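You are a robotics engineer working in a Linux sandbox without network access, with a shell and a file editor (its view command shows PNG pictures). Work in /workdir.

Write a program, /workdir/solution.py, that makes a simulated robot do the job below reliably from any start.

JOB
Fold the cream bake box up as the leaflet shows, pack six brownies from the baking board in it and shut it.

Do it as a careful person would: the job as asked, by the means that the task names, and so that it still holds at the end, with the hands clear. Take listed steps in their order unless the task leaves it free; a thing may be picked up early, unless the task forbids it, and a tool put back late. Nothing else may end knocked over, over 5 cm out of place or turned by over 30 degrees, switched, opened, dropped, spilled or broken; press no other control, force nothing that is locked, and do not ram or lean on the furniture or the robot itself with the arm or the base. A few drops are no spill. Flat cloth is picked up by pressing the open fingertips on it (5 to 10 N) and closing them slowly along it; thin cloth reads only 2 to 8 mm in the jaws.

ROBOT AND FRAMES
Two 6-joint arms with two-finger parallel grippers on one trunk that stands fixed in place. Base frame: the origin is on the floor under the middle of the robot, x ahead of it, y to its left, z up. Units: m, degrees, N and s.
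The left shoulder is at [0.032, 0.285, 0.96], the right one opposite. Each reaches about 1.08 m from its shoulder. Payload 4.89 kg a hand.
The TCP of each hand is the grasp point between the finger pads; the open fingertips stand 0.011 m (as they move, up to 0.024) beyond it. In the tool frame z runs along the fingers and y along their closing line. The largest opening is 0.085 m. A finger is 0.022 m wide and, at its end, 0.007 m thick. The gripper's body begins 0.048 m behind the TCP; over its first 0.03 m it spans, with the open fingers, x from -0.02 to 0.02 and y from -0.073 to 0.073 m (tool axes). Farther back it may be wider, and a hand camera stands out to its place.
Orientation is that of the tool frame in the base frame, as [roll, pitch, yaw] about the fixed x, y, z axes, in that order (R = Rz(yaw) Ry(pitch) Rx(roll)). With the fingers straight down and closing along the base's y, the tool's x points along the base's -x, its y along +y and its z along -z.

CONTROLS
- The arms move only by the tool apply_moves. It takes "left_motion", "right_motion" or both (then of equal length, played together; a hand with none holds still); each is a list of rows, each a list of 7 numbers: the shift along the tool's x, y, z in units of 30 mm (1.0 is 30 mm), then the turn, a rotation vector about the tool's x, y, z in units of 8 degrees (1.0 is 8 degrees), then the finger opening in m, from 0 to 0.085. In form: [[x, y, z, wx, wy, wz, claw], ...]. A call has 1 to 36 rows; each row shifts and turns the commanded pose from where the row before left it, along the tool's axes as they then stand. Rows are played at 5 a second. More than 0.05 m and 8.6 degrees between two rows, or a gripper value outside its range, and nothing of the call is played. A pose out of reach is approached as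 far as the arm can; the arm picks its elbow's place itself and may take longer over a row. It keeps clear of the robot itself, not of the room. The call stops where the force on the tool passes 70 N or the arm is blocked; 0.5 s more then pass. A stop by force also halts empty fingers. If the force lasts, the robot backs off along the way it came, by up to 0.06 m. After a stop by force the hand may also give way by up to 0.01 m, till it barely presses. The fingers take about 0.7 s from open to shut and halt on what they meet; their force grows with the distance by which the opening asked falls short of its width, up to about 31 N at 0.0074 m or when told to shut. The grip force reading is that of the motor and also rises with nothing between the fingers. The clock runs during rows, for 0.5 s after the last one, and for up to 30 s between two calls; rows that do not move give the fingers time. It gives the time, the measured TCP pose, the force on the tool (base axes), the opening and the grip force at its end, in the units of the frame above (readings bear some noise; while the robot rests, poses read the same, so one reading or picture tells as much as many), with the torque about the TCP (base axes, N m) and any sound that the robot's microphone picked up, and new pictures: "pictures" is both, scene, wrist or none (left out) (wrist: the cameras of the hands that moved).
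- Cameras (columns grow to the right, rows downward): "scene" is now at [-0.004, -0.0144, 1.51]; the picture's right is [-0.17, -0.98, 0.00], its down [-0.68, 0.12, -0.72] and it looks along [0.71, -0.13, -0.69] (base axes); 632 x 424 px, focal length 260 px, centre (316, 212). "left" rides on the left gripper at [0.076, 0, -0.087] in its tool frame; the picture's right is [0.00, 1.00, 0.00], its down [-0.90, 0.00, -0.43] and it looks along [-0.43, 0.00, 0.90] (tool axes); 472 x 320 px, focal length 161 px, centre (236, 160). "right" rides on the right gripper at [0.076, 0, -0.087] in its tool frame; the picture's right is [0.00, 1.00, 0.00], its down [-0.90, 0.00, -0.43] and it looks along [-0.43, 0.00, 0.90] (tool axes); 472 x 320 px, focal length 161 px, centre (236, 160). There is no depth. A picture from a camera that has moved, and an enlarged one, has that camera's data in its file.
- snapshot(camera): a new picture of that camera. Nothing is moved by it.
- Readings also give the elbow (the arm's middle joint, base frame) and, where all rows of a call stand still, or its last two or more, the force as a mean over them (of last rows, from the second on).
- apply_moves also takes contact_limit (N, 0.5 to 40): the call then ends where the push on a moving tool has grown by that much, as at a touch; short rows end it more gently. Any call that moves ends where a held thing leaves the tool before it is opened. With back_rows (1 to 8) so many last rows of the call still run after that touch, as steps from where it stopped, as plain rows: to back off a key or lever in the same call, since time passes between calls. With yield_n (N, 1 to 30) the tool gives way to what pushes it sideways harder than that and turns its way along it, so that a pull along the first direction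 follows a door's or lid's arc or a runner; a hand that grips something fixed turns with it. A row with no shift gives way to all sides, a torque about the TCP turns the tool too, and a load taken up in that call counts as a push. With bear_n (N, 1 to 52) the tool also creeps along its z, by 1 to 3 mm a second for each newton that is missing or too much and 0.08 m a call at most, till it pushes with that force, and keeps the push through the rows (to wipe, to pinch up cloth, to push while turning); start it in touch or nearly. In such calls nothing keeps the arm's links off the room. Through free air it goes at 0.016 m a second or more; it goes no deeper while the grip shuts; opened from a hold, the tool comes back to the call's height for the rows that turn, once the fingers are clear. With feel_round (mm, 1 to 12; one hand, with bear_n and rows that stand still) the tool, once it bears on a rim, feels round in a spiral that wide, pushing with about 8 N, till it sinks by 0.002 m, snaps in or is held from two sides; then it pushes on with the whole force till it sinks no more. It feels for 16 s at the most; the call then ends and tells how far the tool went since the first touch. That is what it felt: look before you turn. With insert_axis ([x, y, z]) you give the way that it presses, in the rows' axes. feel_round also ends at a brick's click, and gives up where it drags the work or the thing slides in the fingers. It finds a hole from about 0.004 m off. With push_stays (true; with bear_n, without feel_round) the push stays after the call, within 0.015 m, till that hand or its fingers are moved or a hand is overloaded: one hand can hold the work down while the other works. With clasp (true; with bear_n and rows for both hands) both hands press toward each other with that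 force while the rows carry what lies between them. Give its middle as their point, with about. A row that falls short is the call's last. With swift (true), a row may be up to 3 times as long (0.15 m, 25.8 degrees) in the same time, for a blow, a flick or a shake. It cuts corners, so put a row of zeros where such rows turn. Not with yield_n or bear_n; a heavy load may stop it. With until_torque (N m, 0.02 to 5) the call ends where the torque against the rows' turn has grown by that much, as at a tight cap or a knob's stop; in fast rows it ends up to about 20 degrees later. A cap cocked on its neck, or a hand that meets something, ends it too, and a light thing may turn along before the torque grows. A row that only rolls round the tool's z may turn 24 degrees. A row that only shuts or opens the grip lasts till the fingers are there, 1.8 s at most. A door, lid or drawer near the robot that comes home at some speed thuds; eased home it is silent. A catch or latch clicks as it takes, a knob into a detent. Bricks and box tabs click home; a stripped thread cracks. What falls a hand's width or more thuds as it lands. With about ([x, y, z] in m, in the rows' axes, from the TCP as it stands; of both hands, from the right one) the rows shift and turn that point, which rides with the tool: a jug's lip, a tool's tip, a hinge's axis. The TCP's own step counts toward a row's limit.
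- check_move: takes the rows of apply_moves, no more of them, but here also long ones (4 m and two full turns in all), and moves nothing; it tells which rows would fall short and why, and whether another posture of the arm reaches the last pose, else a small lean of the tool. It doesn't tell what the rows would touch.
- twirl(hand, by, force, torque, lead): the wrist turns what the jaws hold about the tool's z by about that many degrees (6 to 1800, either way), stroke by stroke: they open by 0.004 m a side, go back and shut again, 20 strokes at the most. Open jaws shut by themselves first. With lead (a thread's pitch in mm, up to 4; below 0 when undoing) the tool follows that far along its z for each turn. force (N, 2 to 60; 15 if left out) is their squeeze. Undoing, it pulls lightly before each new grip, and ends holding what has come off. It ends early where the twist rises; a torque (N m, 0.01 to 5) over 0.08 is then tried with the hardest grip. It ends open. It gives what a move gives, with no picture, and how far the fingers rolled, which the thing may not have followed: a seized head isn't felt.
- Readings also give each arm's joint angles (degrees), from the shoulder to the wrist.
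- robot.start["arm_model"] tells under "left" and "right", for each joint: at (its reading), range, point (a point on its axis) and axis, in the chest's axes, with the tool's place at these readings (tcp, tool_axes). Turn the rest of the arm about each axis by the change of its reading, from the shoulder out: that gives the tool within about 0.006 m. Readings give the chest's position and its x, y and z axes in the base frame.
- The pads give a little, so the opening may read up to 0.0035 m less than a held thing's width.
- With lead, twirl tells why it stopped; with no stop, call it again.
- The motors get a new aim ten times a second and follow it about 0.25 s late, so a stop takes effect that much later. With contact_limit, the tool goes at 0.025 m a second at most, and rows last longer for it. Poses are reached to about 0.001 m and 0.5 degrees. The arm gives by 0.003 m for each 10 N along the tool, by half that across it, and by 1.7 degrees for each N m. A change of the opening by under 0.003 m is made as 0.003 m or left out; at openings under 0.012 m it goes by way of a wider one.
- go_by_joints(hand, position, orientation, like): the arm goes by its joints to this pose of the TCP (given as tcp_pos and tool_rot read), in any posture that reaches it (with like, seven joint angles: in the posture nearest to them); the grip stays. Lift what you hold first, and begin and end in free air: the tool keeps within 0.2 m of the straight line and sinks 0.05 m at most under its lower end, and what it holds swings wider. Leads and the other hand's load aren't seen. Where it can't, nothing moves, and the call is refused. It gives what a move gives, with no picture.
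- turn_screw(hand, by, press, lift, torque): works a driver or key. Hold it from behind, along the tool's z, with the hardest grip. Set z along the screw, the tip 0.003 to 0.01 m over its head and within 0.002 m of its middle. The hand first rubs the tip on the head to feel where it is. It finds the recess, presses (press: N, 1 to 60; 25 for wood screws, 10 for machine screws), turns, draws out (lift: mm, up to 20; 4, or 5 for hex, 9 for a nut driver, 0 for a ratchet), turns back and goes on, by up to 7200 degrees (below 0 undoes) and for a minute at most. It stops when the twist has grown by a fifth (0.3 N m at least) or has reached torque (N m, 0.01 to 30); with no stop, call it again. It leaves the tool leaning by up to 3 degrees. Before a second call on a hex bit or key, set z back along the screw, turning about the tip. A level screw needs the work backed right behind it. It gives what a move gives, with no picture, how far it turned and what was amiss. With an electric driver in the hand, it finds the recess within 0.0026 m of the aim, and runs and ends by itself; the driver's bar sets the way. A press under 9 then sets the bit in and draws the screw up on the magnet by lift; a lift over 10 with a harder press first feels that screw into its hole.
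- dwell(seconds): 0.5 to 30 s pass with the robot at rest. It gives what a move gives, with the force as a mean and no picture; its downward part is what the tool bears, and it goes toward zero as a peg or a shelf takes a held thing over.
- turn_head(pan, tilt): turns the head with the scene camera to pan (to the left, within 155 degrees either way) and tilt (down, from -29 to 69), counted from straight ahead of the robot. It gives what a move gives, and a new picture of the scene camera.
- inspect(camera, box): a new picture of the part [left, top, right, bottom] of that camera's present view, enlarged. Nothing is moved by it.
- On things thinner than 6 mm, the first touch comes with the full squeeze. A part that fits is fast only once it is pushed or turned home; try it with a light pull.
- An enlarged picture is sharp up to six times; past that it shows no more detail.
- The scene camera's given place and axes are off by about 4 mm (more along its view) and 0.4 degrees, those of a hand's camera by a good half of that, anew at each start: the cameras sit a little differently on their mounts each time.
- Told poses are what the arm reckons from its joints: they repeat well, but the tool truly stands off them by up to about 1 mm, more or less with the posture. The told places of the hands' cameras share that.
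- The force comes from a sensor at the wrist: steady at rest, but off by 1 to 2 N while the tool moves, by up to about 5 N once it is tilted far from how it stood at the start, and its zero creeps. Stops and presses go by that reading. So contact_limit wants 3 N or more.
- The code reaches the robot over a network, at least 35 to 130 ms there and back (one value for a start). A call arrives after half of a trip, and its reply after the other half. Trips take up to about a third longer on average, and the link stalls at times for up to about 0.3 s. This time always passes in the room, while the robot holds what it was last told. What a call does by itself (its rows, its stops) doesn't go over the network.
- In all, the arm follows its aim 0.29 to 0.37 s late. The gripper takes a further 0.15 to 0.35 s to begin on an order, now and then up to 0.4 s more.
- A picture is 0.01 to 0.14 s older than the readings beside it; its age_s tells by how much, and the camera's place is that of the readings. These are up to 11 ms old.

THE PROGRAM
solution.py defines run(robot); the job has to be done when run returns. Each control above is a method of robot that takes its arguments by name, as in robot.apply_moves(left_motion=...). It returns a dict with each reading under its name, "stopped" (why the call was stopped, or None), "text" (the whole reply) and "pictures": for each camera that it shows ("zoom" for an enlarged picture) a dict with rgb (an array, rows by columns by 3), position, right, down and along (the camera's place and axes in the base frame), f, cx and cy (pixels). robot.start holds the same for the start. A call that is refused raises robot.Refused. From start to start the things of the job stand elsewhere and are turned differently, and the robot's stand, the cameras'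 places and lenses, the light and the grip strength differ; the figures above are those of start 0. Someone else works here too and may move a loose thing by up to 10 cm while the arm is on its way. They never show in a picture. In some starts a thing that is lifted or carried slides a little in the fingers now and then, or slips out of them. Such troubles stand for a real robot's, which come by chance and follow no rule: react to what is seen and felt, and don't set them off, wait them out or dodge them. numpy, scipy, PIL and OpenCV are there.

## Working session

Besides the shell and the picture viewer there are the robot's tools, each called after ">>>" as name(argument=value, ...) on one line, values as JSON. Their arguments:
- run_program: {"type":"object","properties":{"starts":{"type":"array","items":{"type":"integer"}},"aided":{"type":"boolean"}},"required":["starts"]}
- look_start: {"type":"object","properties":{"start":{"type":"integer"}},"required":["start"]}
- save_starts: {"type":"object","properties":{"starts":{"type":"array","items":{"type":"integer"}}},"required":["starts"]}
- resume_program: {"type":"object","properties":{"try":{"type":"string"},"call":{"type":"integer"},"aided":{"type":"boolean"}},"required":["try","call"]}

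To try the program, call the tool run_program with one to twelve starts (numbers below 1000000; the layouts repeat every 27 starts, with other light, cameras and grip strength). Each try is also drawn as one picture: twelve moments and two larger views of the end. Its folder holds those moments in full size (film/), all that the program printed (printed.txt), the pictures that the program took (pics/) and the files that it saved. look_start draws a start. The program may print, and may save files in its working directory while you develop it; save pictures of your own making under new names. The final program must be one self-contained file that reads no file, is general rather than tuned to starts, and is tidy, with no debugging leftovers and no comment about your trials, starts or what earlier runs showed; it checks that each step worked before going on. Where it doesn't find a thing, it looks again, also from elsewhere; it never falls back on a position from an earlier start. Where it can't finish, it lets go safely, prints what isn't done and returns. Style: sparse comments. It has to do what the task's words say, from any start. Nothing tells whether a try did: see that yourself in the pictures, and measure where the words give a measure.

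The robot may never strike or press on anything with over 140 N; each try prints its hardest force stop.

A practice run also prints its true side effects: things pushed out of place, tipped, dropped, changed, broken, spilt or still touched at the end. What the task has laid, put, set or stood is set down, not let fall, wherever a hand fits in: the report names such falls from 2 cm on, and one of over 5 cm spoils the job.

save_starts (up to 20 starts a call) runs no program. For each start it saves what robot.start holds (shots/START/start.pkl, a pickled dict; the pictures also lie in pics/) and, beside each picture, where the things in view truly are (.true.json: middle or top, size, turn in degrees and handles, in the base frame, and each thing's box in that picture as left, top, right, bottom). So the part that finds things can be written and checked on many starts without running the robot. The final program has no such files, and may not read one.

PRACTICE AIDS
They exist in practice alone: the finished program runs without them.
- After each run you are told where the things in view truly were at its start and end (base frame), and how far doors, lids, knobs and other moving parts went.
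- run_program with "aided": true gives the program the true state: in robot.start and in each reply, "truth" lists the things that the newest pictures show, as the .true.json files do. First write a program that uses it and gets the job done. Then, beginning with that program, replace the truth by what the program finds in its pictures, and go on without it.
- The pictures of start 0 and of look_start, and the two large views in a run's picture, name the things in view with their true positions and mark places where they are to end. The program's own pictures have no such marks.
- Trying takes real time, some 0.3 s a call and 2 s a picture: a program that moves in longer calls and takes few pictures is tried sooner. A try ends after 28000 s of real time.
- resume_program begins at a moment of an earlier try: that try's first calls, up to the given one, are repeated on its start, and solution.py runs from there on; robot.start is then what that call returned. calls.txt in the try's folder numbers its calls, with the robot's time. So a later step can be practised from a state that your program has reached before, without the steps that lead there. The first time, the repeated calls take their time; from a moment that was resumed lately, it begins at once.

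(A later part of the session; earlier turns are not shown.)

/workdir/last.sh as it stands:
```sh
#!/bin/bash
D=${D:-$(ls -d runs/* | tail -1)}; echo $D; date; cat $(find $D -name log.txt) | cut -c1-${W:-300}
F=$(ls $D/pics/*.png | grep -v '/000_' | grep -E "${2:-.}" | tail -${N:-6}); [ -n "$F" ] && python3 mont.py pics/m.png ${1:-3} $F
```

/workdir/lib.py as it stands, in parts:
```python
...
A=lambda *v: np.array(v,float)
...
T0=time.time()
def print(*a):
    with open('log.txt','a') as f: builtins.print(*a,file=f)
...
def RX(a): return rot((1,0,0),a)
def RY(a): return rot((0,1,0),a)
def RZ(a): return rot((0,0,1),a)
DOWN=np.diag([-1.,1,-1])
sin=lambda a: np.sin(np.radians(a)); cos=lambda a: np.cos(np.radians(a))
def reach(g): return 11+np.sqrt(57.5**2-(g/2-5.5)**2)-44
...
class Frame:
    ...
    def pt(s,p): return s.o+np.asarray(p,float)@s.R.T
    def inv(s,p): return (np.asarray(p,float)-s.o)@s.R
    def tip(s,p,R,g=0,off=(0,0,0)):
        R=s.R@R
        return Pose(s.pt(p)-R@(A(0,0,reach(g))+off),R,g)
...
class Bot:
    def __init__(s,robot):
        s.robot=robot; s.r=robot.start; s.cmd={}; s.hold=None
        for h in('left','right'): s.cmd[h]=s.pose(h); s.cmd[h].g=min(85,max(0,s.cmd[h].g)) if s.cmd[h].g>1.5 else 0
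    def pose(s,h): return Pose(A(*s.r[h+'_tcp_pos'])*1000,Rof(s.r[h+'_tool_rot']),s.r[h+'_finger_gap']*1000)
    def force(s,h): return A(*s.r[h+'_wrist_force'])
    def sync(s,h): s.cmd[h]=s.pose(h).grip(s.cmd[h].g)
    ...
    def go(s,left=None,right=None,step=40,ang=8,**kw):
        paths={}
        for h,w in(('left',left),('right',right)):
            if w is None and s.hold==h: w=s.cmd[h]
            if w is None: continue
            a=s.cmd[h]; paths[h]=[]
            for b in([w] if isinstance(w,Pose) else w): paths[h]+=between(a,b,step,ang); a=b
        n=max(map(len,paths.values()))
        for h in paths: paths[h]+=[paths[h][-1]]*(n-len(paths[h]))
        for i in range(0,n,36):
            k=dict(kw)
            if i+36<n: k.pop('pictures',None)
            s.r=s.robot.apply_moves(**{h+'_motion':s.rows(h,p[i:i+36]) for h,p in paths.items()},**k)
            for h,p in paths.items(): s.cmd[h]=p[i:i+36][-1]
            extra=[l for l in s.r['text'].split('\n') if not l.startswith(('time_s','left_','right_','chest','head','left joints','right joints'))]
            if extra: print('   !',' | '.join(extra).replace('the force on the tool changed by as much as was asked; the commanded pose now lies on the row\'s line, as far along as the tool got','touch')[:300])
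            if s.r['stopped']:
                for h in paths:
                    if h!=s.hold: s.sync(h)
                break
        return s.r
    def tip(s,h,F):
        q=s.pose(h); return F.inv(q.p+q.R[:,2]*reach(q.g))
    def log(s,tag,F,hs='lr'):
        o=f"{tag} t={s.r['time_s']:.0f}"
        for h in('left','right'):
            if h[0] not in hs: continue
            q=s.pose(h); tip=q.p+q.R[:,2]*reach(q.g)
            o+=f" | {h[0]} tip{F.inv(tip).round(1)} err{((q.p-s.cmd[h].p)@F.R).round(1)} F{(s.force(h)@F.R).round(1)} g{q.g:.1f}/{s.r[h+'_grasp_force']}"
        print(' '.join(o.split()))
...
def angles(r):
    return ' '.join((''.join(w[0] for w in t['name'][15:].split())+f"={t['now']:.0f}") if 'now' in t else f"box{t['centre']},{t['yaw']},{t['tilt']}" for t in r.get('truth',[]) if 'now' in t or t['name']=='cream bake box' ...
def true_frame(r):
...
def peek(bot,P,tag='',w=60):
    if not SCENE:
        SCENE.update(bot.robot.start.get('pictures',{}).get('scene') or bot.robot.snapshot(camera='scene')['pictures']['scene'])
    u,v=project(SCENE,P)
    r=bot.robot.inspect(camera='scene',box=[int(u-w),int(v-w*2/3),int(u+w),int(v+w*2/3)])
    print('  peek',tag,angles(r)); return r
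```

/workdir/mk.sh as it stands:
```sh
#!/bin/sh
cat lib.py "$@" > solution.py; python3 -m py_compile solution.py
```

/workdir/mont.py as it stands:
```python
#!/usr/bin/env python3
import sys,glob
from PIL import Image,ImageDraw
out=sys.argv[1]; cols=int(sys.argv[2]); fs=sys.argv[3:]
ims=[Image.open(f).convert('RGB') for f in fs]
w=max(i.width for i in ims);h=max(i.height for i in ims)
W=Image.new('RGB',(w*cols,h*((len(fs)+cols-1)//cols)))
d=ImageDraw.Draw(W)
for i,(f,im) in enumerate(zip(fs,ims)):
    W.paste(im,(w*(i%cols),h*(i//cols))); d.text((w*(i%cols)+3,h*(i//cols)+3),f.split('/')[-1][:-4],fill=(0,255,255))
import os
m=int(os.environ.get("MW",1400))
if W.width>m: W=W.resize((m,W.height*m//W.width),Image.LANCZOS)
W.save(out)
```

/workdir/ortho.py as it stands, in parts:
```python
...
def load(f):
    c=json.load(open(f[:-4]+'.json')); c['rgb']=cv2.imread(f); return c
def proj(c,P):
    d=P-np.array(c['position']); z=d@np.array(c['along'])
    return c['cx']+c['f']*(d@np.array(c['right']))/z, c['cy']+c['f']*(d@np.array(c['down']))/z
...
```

```bash
cd /workdir; bash last.sh
```

```text
runs/006_start2
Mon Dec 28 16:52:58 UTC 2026
above t=4 | l tip[-103.1 60. 11.3] err[-0. 0. -0.3] F[ 0.3 -0.3 0. ] g80.4/0.0 | r tip[ -0.1 -50.2 16. ] err[-0. -0.2 -0. ] F[-0.4 1.1 0.5] g40.4/0.1
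press r t=5 | l tip[-103.6 59.9 11.5] err[-0.5 -0.1 -0.1] F[-0. -0.2 0.2] g80.4/0.0 | r tip[ 0.9 -41.4 8.3] err[ 0.9 8.7 -7.7] F[-0.4 -3.3 13.2] g40.8/2.0
   ! stopped in row 8 (left hand): touch
touch l t=7 | l tip[-103.9 59.2 3.9] err[0. 0. 0.] F[ 0.5 -0.7 0.5] g80.4/0.1 | r tip[ 1. -40.9 8.3] err[ 0.9 9.2 -7.8] F[-1.1 -4.2 15.7] g41.3/2.8
[-143.73136104   59.2229623     0.26323921]
   ! stopped in row 4 (right hand): the held thing left the tool; the commanded pose is now the measured one
x -139 t=9 | l tip[-98.7 60.4 4.4] err[0. 0. 0.] F[-0.1 -0.4 -0.3] g80.4/0.1 | r tip[ 0.5 -39. 8.4] err[ 0.5 10.4 -6.8] F[-3.7 -3. 18.2] g31.6/4.5
x -137.5 t=11 | l tip[-97.9 60.2 4.6] err[-0.3 0.2 0.4] F[-0.2 -0.1 -0.2] g80.4/0.0 | r tip[ 1.3 -38.4 8.4] err[ 1.2 11.5 -7.6] F[-1.9 -3.5 19.4] g40.0/3.9
x -136.5 t=12 | l tip[-97.2 60.5 3.9] err[-0.5 0.5 -0.3] F[-0.6 -0.1 0.1] g80.4/0.4 | r tip[ 1.4 -38.4 8.5] err[ 1.3 11.5 -7.5] F[-1.7 -0.3 17.2] g39.6/2.6
arc 4 t=13 | l tip[-96.5 60.4 7.4] err[-0.2 0.4 -0.3] F[ 0. 0. -0.3] g80.4/0.0 | r tip[ 1.4 -38.4 8.5] err[ 1.3 11.5 -7.5] F[-1.3 -0. 17.1] g39.6/1.8
arc 10 t=14 | l tip[-95.4 60.3 12.5] err[ 0.3 0.3 -0.4] F[ 0.1 -0.5 -0.3] g80.4/0.1 | r tip[ 1.4 -38.4 8.5] err[ 1.3 11.5 -7.5] F[-2. -0.2 17.1] g39.6/2.6
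  peek  box[0.769, 0.053, 0.741],-14.0,0 ls=0 fw=0 lbe=0 wt=-0 bw=0 iw=-0 rs=0 rfe=0
arc 20 t=16 | l tip[-93.5 60.5 21.1] err[-0. 0.5 -0.2] F[-0. -0.4 -0.5] g80.4/0.1 | r tip[ 1.4 -38.4 8.5] err[ 1.3 11.5 -7.5] F[-1.4 0.1 16.9] g39.6/2.6
arc 30 t=18 | l tip[-89.5 59.6 29.1] err[ 0.2 -0.4 -0.1] F[ 0.1 -0.2 -0.2] g80.4/0.2 | r tip[ 1.4 -38.4 8.5] err[ 1.3 11.5 -7.5] F[-1. 0. 17.1] g39.6/2.9
  peek  box[0.769, 0.053, 0.741],-14.0,0 fw=0 ls=0 lbe=0 wt=-0 bw=0 iw=-0 rs=0 rfe=0
30.14881420135498
```

View /workdir/pics/m.png

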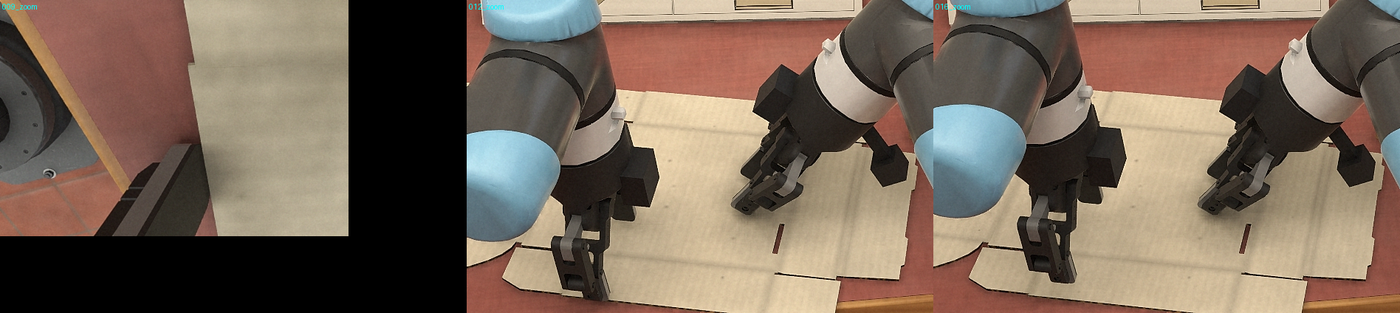

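```bash
cd /workdir; python3 - <<'E'
s=open('lib.py').read()
s=s.replace("s.cmd={}\n","s.cmd={}; s.hold=None\n")
s=s.replace("            if w is None: continue\n","            if w is None and s.hold==h: w=s.cmd[h]\n            if w is None: continue\n")
s=s.replace("                for h in paths: s.sync(h)\n","                for h in paths:\n                    if h!=s.hold: s.sync(h)\n")
open('lib.py','w').write(s)
E
cat > e3.py <<'E'
def run(robot):
    b=Bot(robot); F=true_frame(robot.start)
    Rr=RX(30)@RZ(90)@DOWN
    Rl=RY(-5)@RZ(-90)@DOWN; g=80; off=(0,-g/2,0)
    L=lambda x,z,a=0: F.tip((x,60,z),RY(-a)@Rl,g,off)
    b.go(right=F.tip((0,-50,16),Rr,40),left=L(-143,8)); b.log('above',F)
    b.go(left=L(-143,-3),step=1.5,contact_limit=3); b.log('touch l',F)
    q=b.pose('left'); e=F.inv(q.p+q.R@(A(0,0,reach(g))+off)); print(e); z0=e[2]+0.2
    b.go(right=F.tip((0,-50,-2),Rr,40),step=4); b.log('press r',F); b.hold='right'
    for x in (-139,-137.5,-136.5,-135.5,-134.5,-133.5):
        b.go(left=L(x,z0),step=1.5); b.log(f'x {x}',F)
        if (b.force('left')@F.R)[0]<-4: break
    print(angles(robot.inspect(camera='left',box=[110,130,230,220])))
    r=-86.5-x
    for a in (4,10,20,30):
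        b.go(left=L(-86.5-r*cos(a),z0+r*sin(a)),step=2); b.log(f'arc {a}',F)
        if a in(10,30): peek(b,F.pt((0,0,40)))
    print(time.time()-T0)
E
sh mk.sh e3.py
```

```text
(no output)
```

>>> run_program(starts=[2], aided=true)

```text
start 2: the program ran to its end; ended at 23 s after 16 calls; force stops 0; side effects: bake box is still touched; picture: runs/007_start2/film.png
truly, at the start (base frame, m): cream bake box middle [0.767, 0.048, 0.741], turned -14.0 degrees; brownie middle [0.909, -0.24, 0.761], turned 155.0 degrees; cream bake box inside top [0.768, 0.05, 0.743], turned -14.0 degrees; brownie middle [0.874, -0.315, 0.761], turned 155.0 degrees; brownie middle [0.77, -0.359, 0.761], turned 158.0 degrees; brownie middle [0.839, -0.39, 0.761], turned 155.0 degrees; brownie middle [0.805, -0.283, 0.761], turned 153.0 degrees; brownie middle [0.839, -0.208, 0.761], turned 151.0 degrees; cream bake box left side middle [0.659, 0.075, 0.741], turned to 0.0 degrees (shut 90.0, open 0.0); cream bake box left back ear middle [0.687, 0.189, 0.741], turned to 0.0 degrees (shut 90.0, open 0.0); cream bake box back wall middle [0.796, 0.162, 0.741], turned to -0.0 degrees (shut 90.0, open 0.0); cream bake box left front ear middle [0.63, -0.039, 0.741], turned to -0.0 degrees (shut 90.0, open 0.0); cream bake box left lid wing middle [0.725, 0.299, 0.741], turned to 0.0 degrees (shut 90.0, open 0.0); cream bake box lid middle [0.823, 0.271, 0.741], turned to 0.0 degrees (shut 90.0, open 0.0); cream bake box front wall middle [0.739, -0.065, 0.741], turned to -0.0 degrees (shut 90.0, open 0.0); cream bake box wall top middle [0.732, -0.093, 0.741], turned to -0.0 degrees (shut 90.0, open 0.0)
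truly, at the end (base frame, m): cream bake box middle [0.768, 0.048, 0.741], turned -14.0 degrees; brownie middle [0.909, -0.24, 0.761], turned 155.0 degrees; cream bake box inside top [0.769, 0.05, 0.743], turned -14.0 degrees; brownie middle [0.874, -0.315, 0.761], turned 155.0 degrees; brownie middle [0.77, -0.359, 0.761], turned 158.0 degrees; brownie middle [0.839, -0.39, 0.761], turned 155.0 degrees; brownie middle [0.805, -0.283, 0.761], turned 153.0 degrees; brownie middle [0.839, -0.208, 0.761], turned 151.0 degrees; cream bake box front wall middle [0.74, -0.066, 0.742], turned to 0.0 degrees (shut 90.0, open 0.0); cream bake box left back ear middle [0.688, 0.189, 0.742], turned to 0.0 degrees (shut 90.0, open 0.0); cream bake box left side middle [0.659, 0.075, 0.742], turned to 1.1 degrees (shut 90.0, open 0.0); cream bake box wall top middle [0.733, -0.094, 0.742], turned to -0.0 degrees (shut 90.0, open 0.0); cream bake box back wall middle [0.797, 0.162, 0.741], turned to 0.0 degrees (shut 90.0, open 0.0); cream bake box inner wall middle [0.726, -0.121, 0.742], turned to -0.0 degrees (shut 90.0, open 0.0); cream bake box left front ear middle [0.631, -0.039, 0.742], turned to 0.0 degrees (shut 90.0, open 0.0); cream bake box right front ear middle [0.848, -0.093, 0.742], turned to 0.0 degrees (shut 90.0, open 0.0)
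truly, parts that move: cream bake box left side turns from 90 (shut) to 0 (open) degrees: 0 at the start, 0 to 3 on the way, 1.1 at the end; cream bake box left back ear turns from 90 (shut) to 0 (open) degrees: 0 at the start, 0 to 0 on the way, 0 at the end; cream bake box back wall turns from 90 (shut) to 0 (open) degrees: -0 at the start, -0 to -0 on the way, 0 at the end; cream bake box left front ear turns from 90 (shut) to 0 (open) degrees: -0 at the start, -0 to -0 on the way, 0 at the end; cream bake box left lid wing turns from 90 (shut) to 0 (open) degrees: 0 at the start, 0 to 0 on the way, 0 at the end; cream bake box lid turns from 90 (shut) to 0 (open) degrees: 0 at the start, 0 to 0 on the way, 0 at the end; cream bake box front wall turns from 90 (shut) to 0 (open) degrees: -0 at the start, -0 to -0 on the way, 0 at the end; cream bake box wall top turns from 90 (shut) to 0 (open) degrees: -0 at the start, -0 to -0 on the way, -0 at the end
```

```bash
cd /workdir; bash last.sh
```

```text
runs/007_start2
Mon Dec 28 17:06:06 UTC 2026
above t=4 | l tip[-103.1 60.3 11.7] err[0.1 0.3 0.1] F[-0.2 -0.3 0.4] g80.4/0.0 | r tip[ -0.1 -49.9 16. ] err[-0.2 0.2 -0. ] F[0.1 0.9 0.3] g40.4/0.1
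   ! stopped in row 8 (left hand): touch
touch l t=6 | l tip[-102.7 60.1 3.7] err[0. 0. 0.] F[-0.1 -0.7 0.5] g80.4/0.2 | r tip[ -0. -50.3 16. ] err[-0.1 -0.3 -0. ] F[0. 1.1 0.3] g40.4/0.0
[-142.51101438   60.1675435     0.33394223]
press r t=9 | l tip[-102.9 59.9 4.1] err[-0.3 -0.2 0.4] F[ 0.2 -0.6 -0.2] g80.4/0.0 | r tip[ 0.1 -49.9 7.6] err[ 0.1 -0.5 10.3] F[-4.1 -0.8 19.6] g31.9/4.7
x -139 t=11 | l tip[-100.4 59.6 4.7] err[-1.3 -0.3 0.5] F[-0.2 -0.1 -0.1] g80.4/0.0 | r tip[ 0.4 -50. 7.2] err[ 0.4 -0.1 9. ] F[-1.8 2.7 18.2] g40.8/2.9
x -137.5 t=12 | l tip[-98.3 59.6 4.5] err[-0.7 -0.3 0.3] F[-0.4 -0.1 0. ] g80.4/0.2 | r tip[ 0.4 -50. 7.2] err[ 0.4 -0.1 9. ] F[-1.5 2.9 18.3] g40.8/2.9
x -136.5 t=13 | l tip[-97.8 59.9 5.2] err[-1.2 -0.1 1. ] F[-0.4 -0.2 0.1] g80.4/0.0 | r tip[ 0.4 -50. 7.2] err[ 0.4 -0.1 9. ] F[-1.8 2.7 18.3] g40.8/2.5
x -135.5 t=14 | l tip[-97. 59.9 4.3] err[-1.4 -0.1 0.1] F[-0.3 0.2 0.2] g80.4/0.0 | r tip[ 0.5 -50. 7.2] err[ 0.4 -0.1 9. ] F[-1.6 2.8 18.5] g40.8/3.0
x -134.5 t=15 | l tip[-96.4 59.8 4.5] err[-1.8 -0.1 0.3] F[-2.5 -0.4 -0.8] g80.4/0.9 | r tip[ 0.5 -50. 7.2] err[ 0.4 -0.1 9. ] F[-1.8 2.7 18.4] g40.8/3.2
x -133.5 t=16 | l tip[-95.4 60.1 5.1] err[-1.8 0.2 0.7] F[-4.5 -0.1 -0.6] g80.8/2.3 | r tip[ 0.6 -50.1 7.2] err[ 0.5 -0.2 9. ] F[-1.4 2.6 18. ] g40.8/1.9
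box[0.768, 0.048, 0.741],-14.0,0 lbe=0 fw=0 ls=1 wt=-0 bw=0 iw=-0 lfe=0 rfe=0
arc 4 t=17 | l tip[-95.5 60.1 7.3] err[-2. 0.2 -0.3] F[-3.4 -0.8 -1.8] g80.8/1.1 | r tip[ 0.7 -50.2 7.2] err[ 0.6 -0.2 9. ] F[-1.6 2.3 18. ] g40.8/2.3
arc 10 t=19 | l tip[-94.1 59.8 12.4] err[-1.2 -0.1 0.1] F[-0.4 -0.2 -0.2] g80.4/0.0 | r tip[ 0.7 -50.2 7.2] err[ 0.6 -0.2 9. ] F[-1.4 2.4 18.2] g40.8/2.6
  peek  box[0.768, 0.048, 0.741],-14.0,0 fw=0 lbe=0 ls=1 wt=-0 bw=0 iw=-0 lfe=0 rfe=0
arc 20 t=21 | l tip[-91.9 60.2 20. ] err[-1.2 0.3 -0.2] F[-0.3 -0.5 -0.5] g80.4/0.1 | r tip[ 0.7 -50.2 7.2] err[ 0.6 -0.2 9. ] F[-1.4 2.8 17.9] g40.8/3.1
arc 30 t=22 | l tip[-88.6 60.2 27.4] err[-1.3 0.3 -0.3] F[-0.1 -0. -0.4] g80.4/0.2 | r tip[ 0.7 -50.2 7.2] err[ 0.6 -0.2 9. ] F[-1.5 2.7 18. ] g40.8/3.1
  peek  box[0.768, 0.048, 0.741],-14.0,0 fw=0 lbe=0 ls=1 wt=-0 bw=0 iw=-0 lfe=0 rfe=0
38.84857225418091
```

View /workdir/pics/m.png

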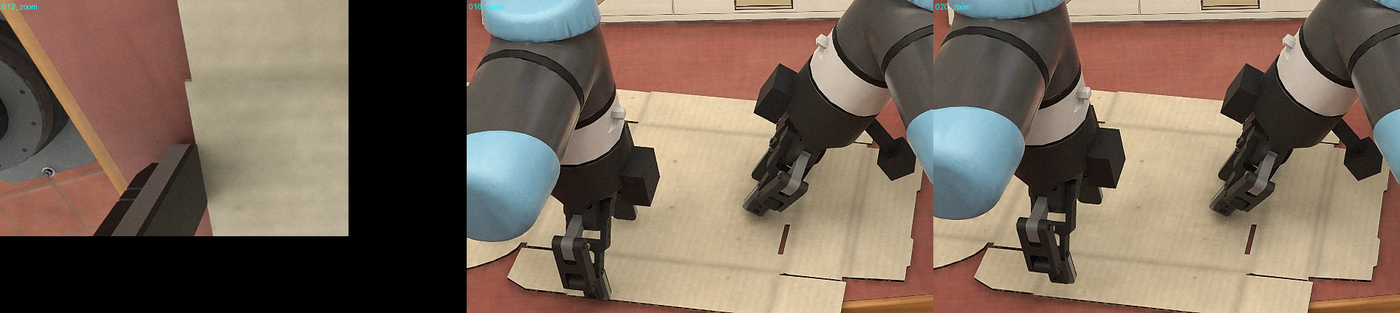

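```bash
cd /workdir; cat > e4.py <<'E'
def run(robot):
    b=Bot(robot); F=true_frame(robot.start)
    Rr=RX(35)@RZ(90)@DOWN
    Rl=RY(-4)@RZ(-90)@DOWN; g=80; off=(0,-g/2,0)
    L=lambda x,z,a=0: F.tip((x,60,z),RY(-a)@Rl,g,off)
    b.go(right=F.tip((0,-60,16),Rr,0),left=L(-143,8)); b.log('above',F)
    b.go(right=F.tip((0,-60,0),Rr,0),left=L(-143,-1),step=4); b.log('press r',F); b.hold='right'
    for x in (-137,-135,-133,-131,-129):
        b.go(left=L(x,-1),step=2); b.log(f'x {x}',F)
        if (b.force('left')@F.R)[0]<-8: break
    r=-86.5-x
    for a in (4,10,20,30,45,60):
        b.go(left=L(-86.5-r*cos(a),-1+r*sin(a)),step=3); b.log(f'arc {a}',F,'l')
        if a in(10,30,60): peek(b,F.pt((0,0,40)))
    z=-1+r*sin(60)
    b.go(left=L(-140,z),step=8); peek(b,F.pt((0,0,40)),'rel')
    for x,z in((-88,35),(-70,30),(-55,25)):
        b.go(left=[L(-100,z),L(x,z)],step=6); b.log(f'x {x}',F,'l'); peek(b,F.pt((0,0,40)))
        b.go(left=L(x-45,z),step=8); peek(b,F.pt((0,0,40)),'rel')
    robot.dwell(seconds=10); peek(b,F.pt((0,0,40)),'later')
    print(time.time()-T0)
E
sh mk.sh e4.py
```

```text
(no output)
```

>>> run_program(starts=[2], aided=true)

```text
start 2: the program ran to its end; ended at 47 s after 32 calls; force stops 0; side effects: bake box is still touched; picture: runs/008_start2/film.png
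truly, at the start (base frame, m): cream bake box middle [0.767, 0.048, 0.741], turned -14.0 degrees; brownie middle [0.909, -0.24, 0.761], turned 155.0 degrees; cream bake box inside top [0.768, 0.05, 0.743], turned -14.0 degrees; brownie middle [0.874, -0.315, 0.761], turned 155.0 degrees; brownie middle [0.77, -0.359, 0.761], turned 158.0 degrees; brownie middle [0.839, -0.39, 0.761], turned 155.0 degrees; brownie middle [0.805, -0.283, 0.761], turned 153.0 degrees; brownie middle [0.839, -0.208, 0.761], turned 151.0 degrees; cream bake box left side middle [0.659, 0.075, 0.741], turned to 0.0 degrees (shut 90.0, open 0.0); cream bake box left back ear middle [0.687, 0.189, 0.741], turned to 0.0 degrees (shut 90.0, open 0.0); cream bake box back wall middle [0.796, 0.162, 0.741], turned to -0.0 degrees (shut 90.0, open 0.0); cream bake box left front ear middle [0.63, -0.039, 0.741], turned to -0.0 degrees (shut 90.0, open 0.0); cream bake box left lid wing middle [0.725, 0.299, 0.741], turned to 0.0 degrees (shut 90.0, open 0.0); cream bake box lid middle [0.823, 0.271, 0.741], turned to 0.0 degrees (shut 90.0, open 0.0); cream bake box front wall middle [0.739, -0.065, 0.741], turned to -0.0 degrees (shut 90.0, open 0.0); cream bake box wall top middle [0.732, -0.093, 0.741], turned to -0.0 degrees (shut 90.0, open 0.0)
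truly, at the end (base frame, m): cream bake box middle [0.772, 0.047, 0.741], turned -16.0 degrees; brownie middle [0.909, -0.24, 0.761], turned 155.0 degrees; cream bake box inside top [0.772, 0.049, 0.743], turned -16.0 degrees; brownie middle [0.874, -0.315, 0.761], turned 155.0 degrees; brownie middle [0.77, -0.359, 0.761], turned 158.0 degrees; brownie middle [0.839, -0.39, 0.761], turned 155.0 degrees; brownie middle [0.805, -0.283, 0.761], turned 153.0 degrees; brownie middle [0.839, -0.208, 0.761], turned 151.0 degrees; cream bake box front wall middle [0.74, -0.066, 0.742], turned to 0.0 degrees (shut 90.0, open 0.0); cream bake box wall top middle [0.732, -0.094, 0.742], turned to -0.0 degrees (shut 90.0, open 0.0); cream bake box left side middle [0.664, 0.077, 0.742], turned to 0.8 degrees (shut 90.0, open 0.0); cream bake box left back ear middle [0.695, 0.189, 0.742], turned to 0.0 degrees (shut 90.0, open 0.0); cream bake box back wall middle [0.803, 0.16, 0.741], turned to -0.0 degrees (shut 90.0, open 0.0); cream bake box inner wall middle [0.725, -0.121, 0.742], turned to -0.0 degrees (shut 90.0, open 0.0); cream bake box right front ear middle [0.848, -0.096, 0.742], turned to 0.0 degrees (shut 90.0, open 0.0); cream bake box left front ear middle [0.632, -0.036, 0.742], turned to 0.0 degrees (shut 90.0, open 0.0)
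truly, parts that move: cream bake box left side turns from 90 (shut) to 0 (open) degrees: 0 at the start, 0 to 1.3 on the way, 0.8 at the end; cream bake box left back ear turns from 90 (shut) to 0 (open) degrees: 0 at the start, 0 to 0 on the way, 0 at the end; cream bake box back wall turns from 90 (shut) to 0 (open) degrees: -0 at the start, -0 to -0 on the way, -0 at the end; cream bake box left front ear turns from 90 (shut) to 0 (open) degrees: -0 at the start, -0 to -0 on the way, 0 at the end; cream bake box left lid wing turns from 90 (shut) to 0 (open) degrees: 0 at the start, 0 to 0 on the way, 0 at the end; cream bake box lid turns from 90 (shut) to 0 (open) degrees: 0 at the start, 0 to 0 on the way, 0 at the end; cream bake box front wall turns from 90 (shut) to 0 (open) degrees: -0 at the start, -0 to -0 on the way, 0 at the end; cream bake box wall top turns from 90 (shut) to 0 (open) degrees: -0 at the start, -0 to -0 on the way, -0 at the end
```

```bash
cd /workdir; N=12 bash last.sh 4
```

```text
runs/008_start2
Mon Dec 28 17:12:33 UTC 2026
above t=4 | l tip[-103.3 60.2 11. ] err[-0.2 0.2 0. ] F[-0.1 -0.1 0.3] g80.4/0.0 | r tip[ 0.4 -60.2 15.5] err[ 0.3 -0.2 -0.5] F[-0.1 1.3 0.4] g0.0/28.7
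press r t=5 | l tip[-103.4 60. 3.2] err[-0.3 -0.1 1.2] F[ 1. -0.4 2.9] g80.4/0.4 | r tip[ 0.9 -60.1 8.2] err[ 0.8 -0.2 8.1] F[-4.2 0.5 16.1] g0.0/25.6
x -137 t=7 | l tip[-97.6 59.8 3. ] err[-0.4 -0.3 0.9] F[-1.2 -0.6 2.2] g80.8/2.0 | r tip[ 0.9 -60.1 8.2] err[ 0.8 -0.2 8.1] F[-3.9 0.4 15.8] g0.0/26.1
x -135 t=8 | l tip[-96.6 59.8 2.8] err[-1.4 -0.2 0.7] F[-2.1 -0.9 2.5] g80.8/2.0 | r tip[ 1. -60. 8.2] err[ 0.9 -0.2 8.1] F[-3.7 0.5 15.9] g0.0/26.1
x -133 t=9 | l tip[-94.6 60.2 3. ] err[-1.5 0.2 0.8] F[-4.2 0.1 2. ] g81.1/3.7 | r tip[ 1.4 -60.2 8.4] err[ 1.2 -0.3 8.3] F[-2.1 0.8 15.8] g0.0/25.7
x -131 t=10 | l tip[-93. 60.5 2.8] err[-1.8 0.5 0.6] F[-6.2 1.7 1.4] g81.1/3.4 | r tip[ 2.1 -60.4 8.3] err[ 1.9 -0.5 8.2] F[ 0.8 0.4 14.9] g0.0/25.8
x -129 t=11 | l tip[-91.3 61.1 2.9] err[-2.1 1. 0.5] F[-7. 2.6 2. ] g81.6/4.0 | r tip[ 2.7 -60.7 8.3] err[ 2.5 -0.8 8.2] F[ 1.6 -0.3 15.3] g0.0/25.8
arc 4 t=12 | l tip[-91.3 61.2 4.2] err[-2.2 1.1 -0.9] F[-5. 2.3 -0.8] g81.1/1.7
arc 10 t=13 | l tip[-88.3 60. 9.8] err[ 0.1 -0. 0.5] F[-0.5 0.2 -0.9] g80.4/0.1
  peek  box[0.772, 0.047, 0.741],-16.0,0 fw=0 ls=1 lbe=0 wt=-0 iw=-0 bw=0 rfe=0 lfe=0
arc 20 t=14 | l tip[-86.8 59.7 17.2] err[-0.3 -0.3 0.7] F[-0.7 0.1 -0.4] g80.4/0.0
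arc 30 t=16 | l tip[-83.3 60.1 23.5] err[0.1 0. 0.3] F[ 0. -0.2 -0.2] g80.4/0.0
  peek  box[0.772, 0.047, 0.741],-16.0,0 fw=0 ls=1 lbe=0 wt=-0 iw=-0 bw=-0 rfe=0 lfe=0
arc 45 t=18 | l tip[-76.9 59.8 32.1] err[-0.3 -0.3 0.1] F[-0.3 -0.3 0. ] g80.4/0.0
arc 60 t=19 | l tip[-68.4 59.5 39.3] err[-0.6 -0.5 0.5] F[-0.8 0.5 -0.4] g80.4/0.0
  peek  box[0.772, 0.047, 0.741],-16.0,0 fw=0 wt=-0 ls=1 lbe=0 iw=-0 bw=-0 rfe=0 lfe=0
  peek rel box[0.772, 0.047, 0.741],-16.0,0 fw=0 ls=1 wt=-0 lbe=0 iw=-0 rfe=0 lfe=0 bw=-0
x -88 t=24 | l tip[-48.7 59.3 38.4] err[-0.6 -0.7 0.4] F[ 0.1 -0.7 -0.1] g80.4/0.1
  peek  box[0.772, 0.047, 0.741],-16.0,0 fw=0 wt=-0 ls=1 lbe=0 bw=-0 iw=-0 rfe=0 lfe=0
  peek rel box[0.772, 0.047, 0.741],-16.0,0 fw=0 ls=1 wt=-0 lbe=0 iw=-0 rfe=0 lfe=0 bw=-0
x -70 t=29 | l tip[-30.6 59.8 32.8] err[-0.5 -0.2 -0.2] F[-0.4 -0.3 -0.3] g80.4/0.1
  peek  box[0.772, 0.047, 0.741],-16.0,0 fw=0 wt=-0 bw=-0 iw=-0 lbe=0 ls=1 rfe=0 lfe=0
  peek rel box[0.772, 0.047, 0.741],-16.0,0 fw=0 wt=-0 ls=1 lbe=0 iw=-0 bw=-0 rfe=0 lfe=0
x -55 t=34 | l tip[-15.4 59.8 28.1] err[-0.3 -0.2 0.1] F[-0.2 -0.7 -0.1] g80.4/0.1
  peek  box[0.772, 0.047, 0.741],-16.0,0 fw=0 bw=-0 wt=-0 iw=-0 lbe=0 ls=1 rfe=0 lfe=0
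  peek rel box[0.772, 0.047, 0.741],-16.0,0 fw=0 wt=-0 lbe=0 ls=1 bw=-0 iw=-0 rfe=0 lfe=0
  peek later box[0.772, 0.047, 0.741],-16.0,0 fw=0 wt=-0 ls=1 lbe=0 bw=-0 iw=-0 rfe=0 lfe=0
94.51626253128052
```

View /workdir/pics/m.png

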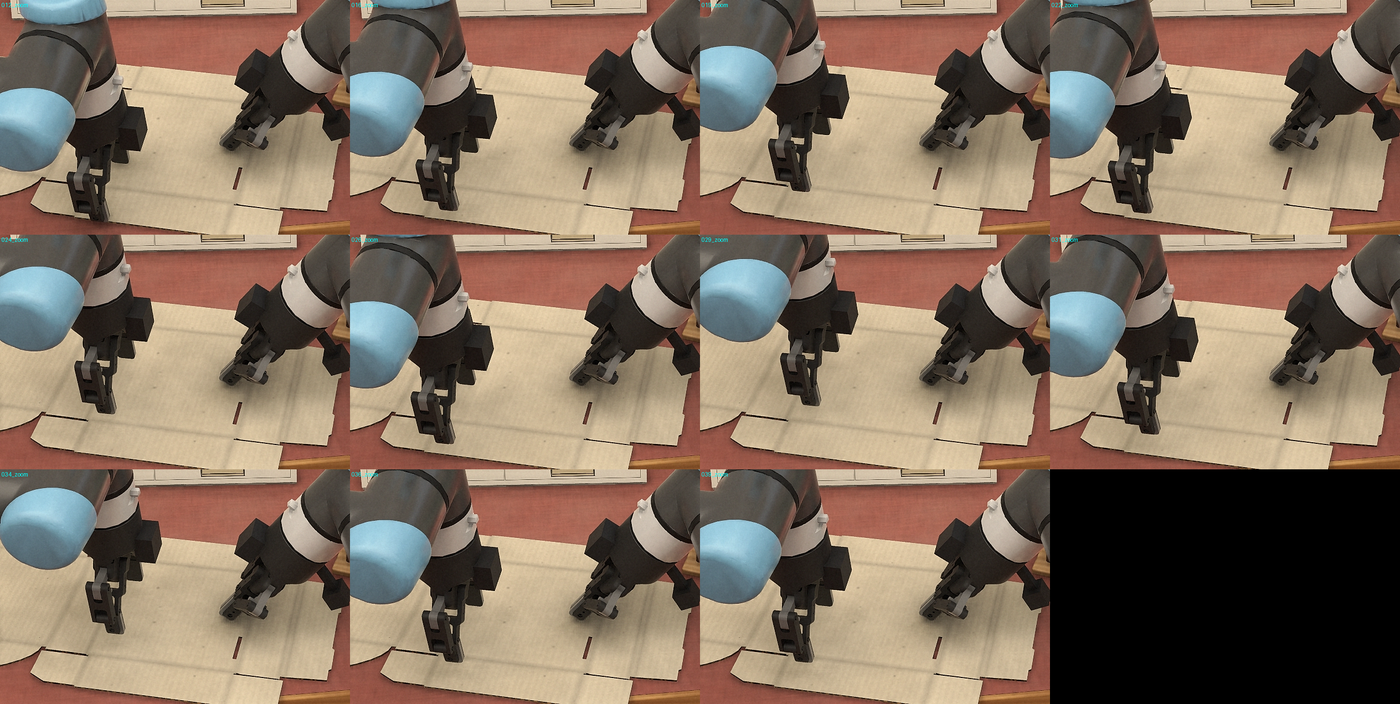

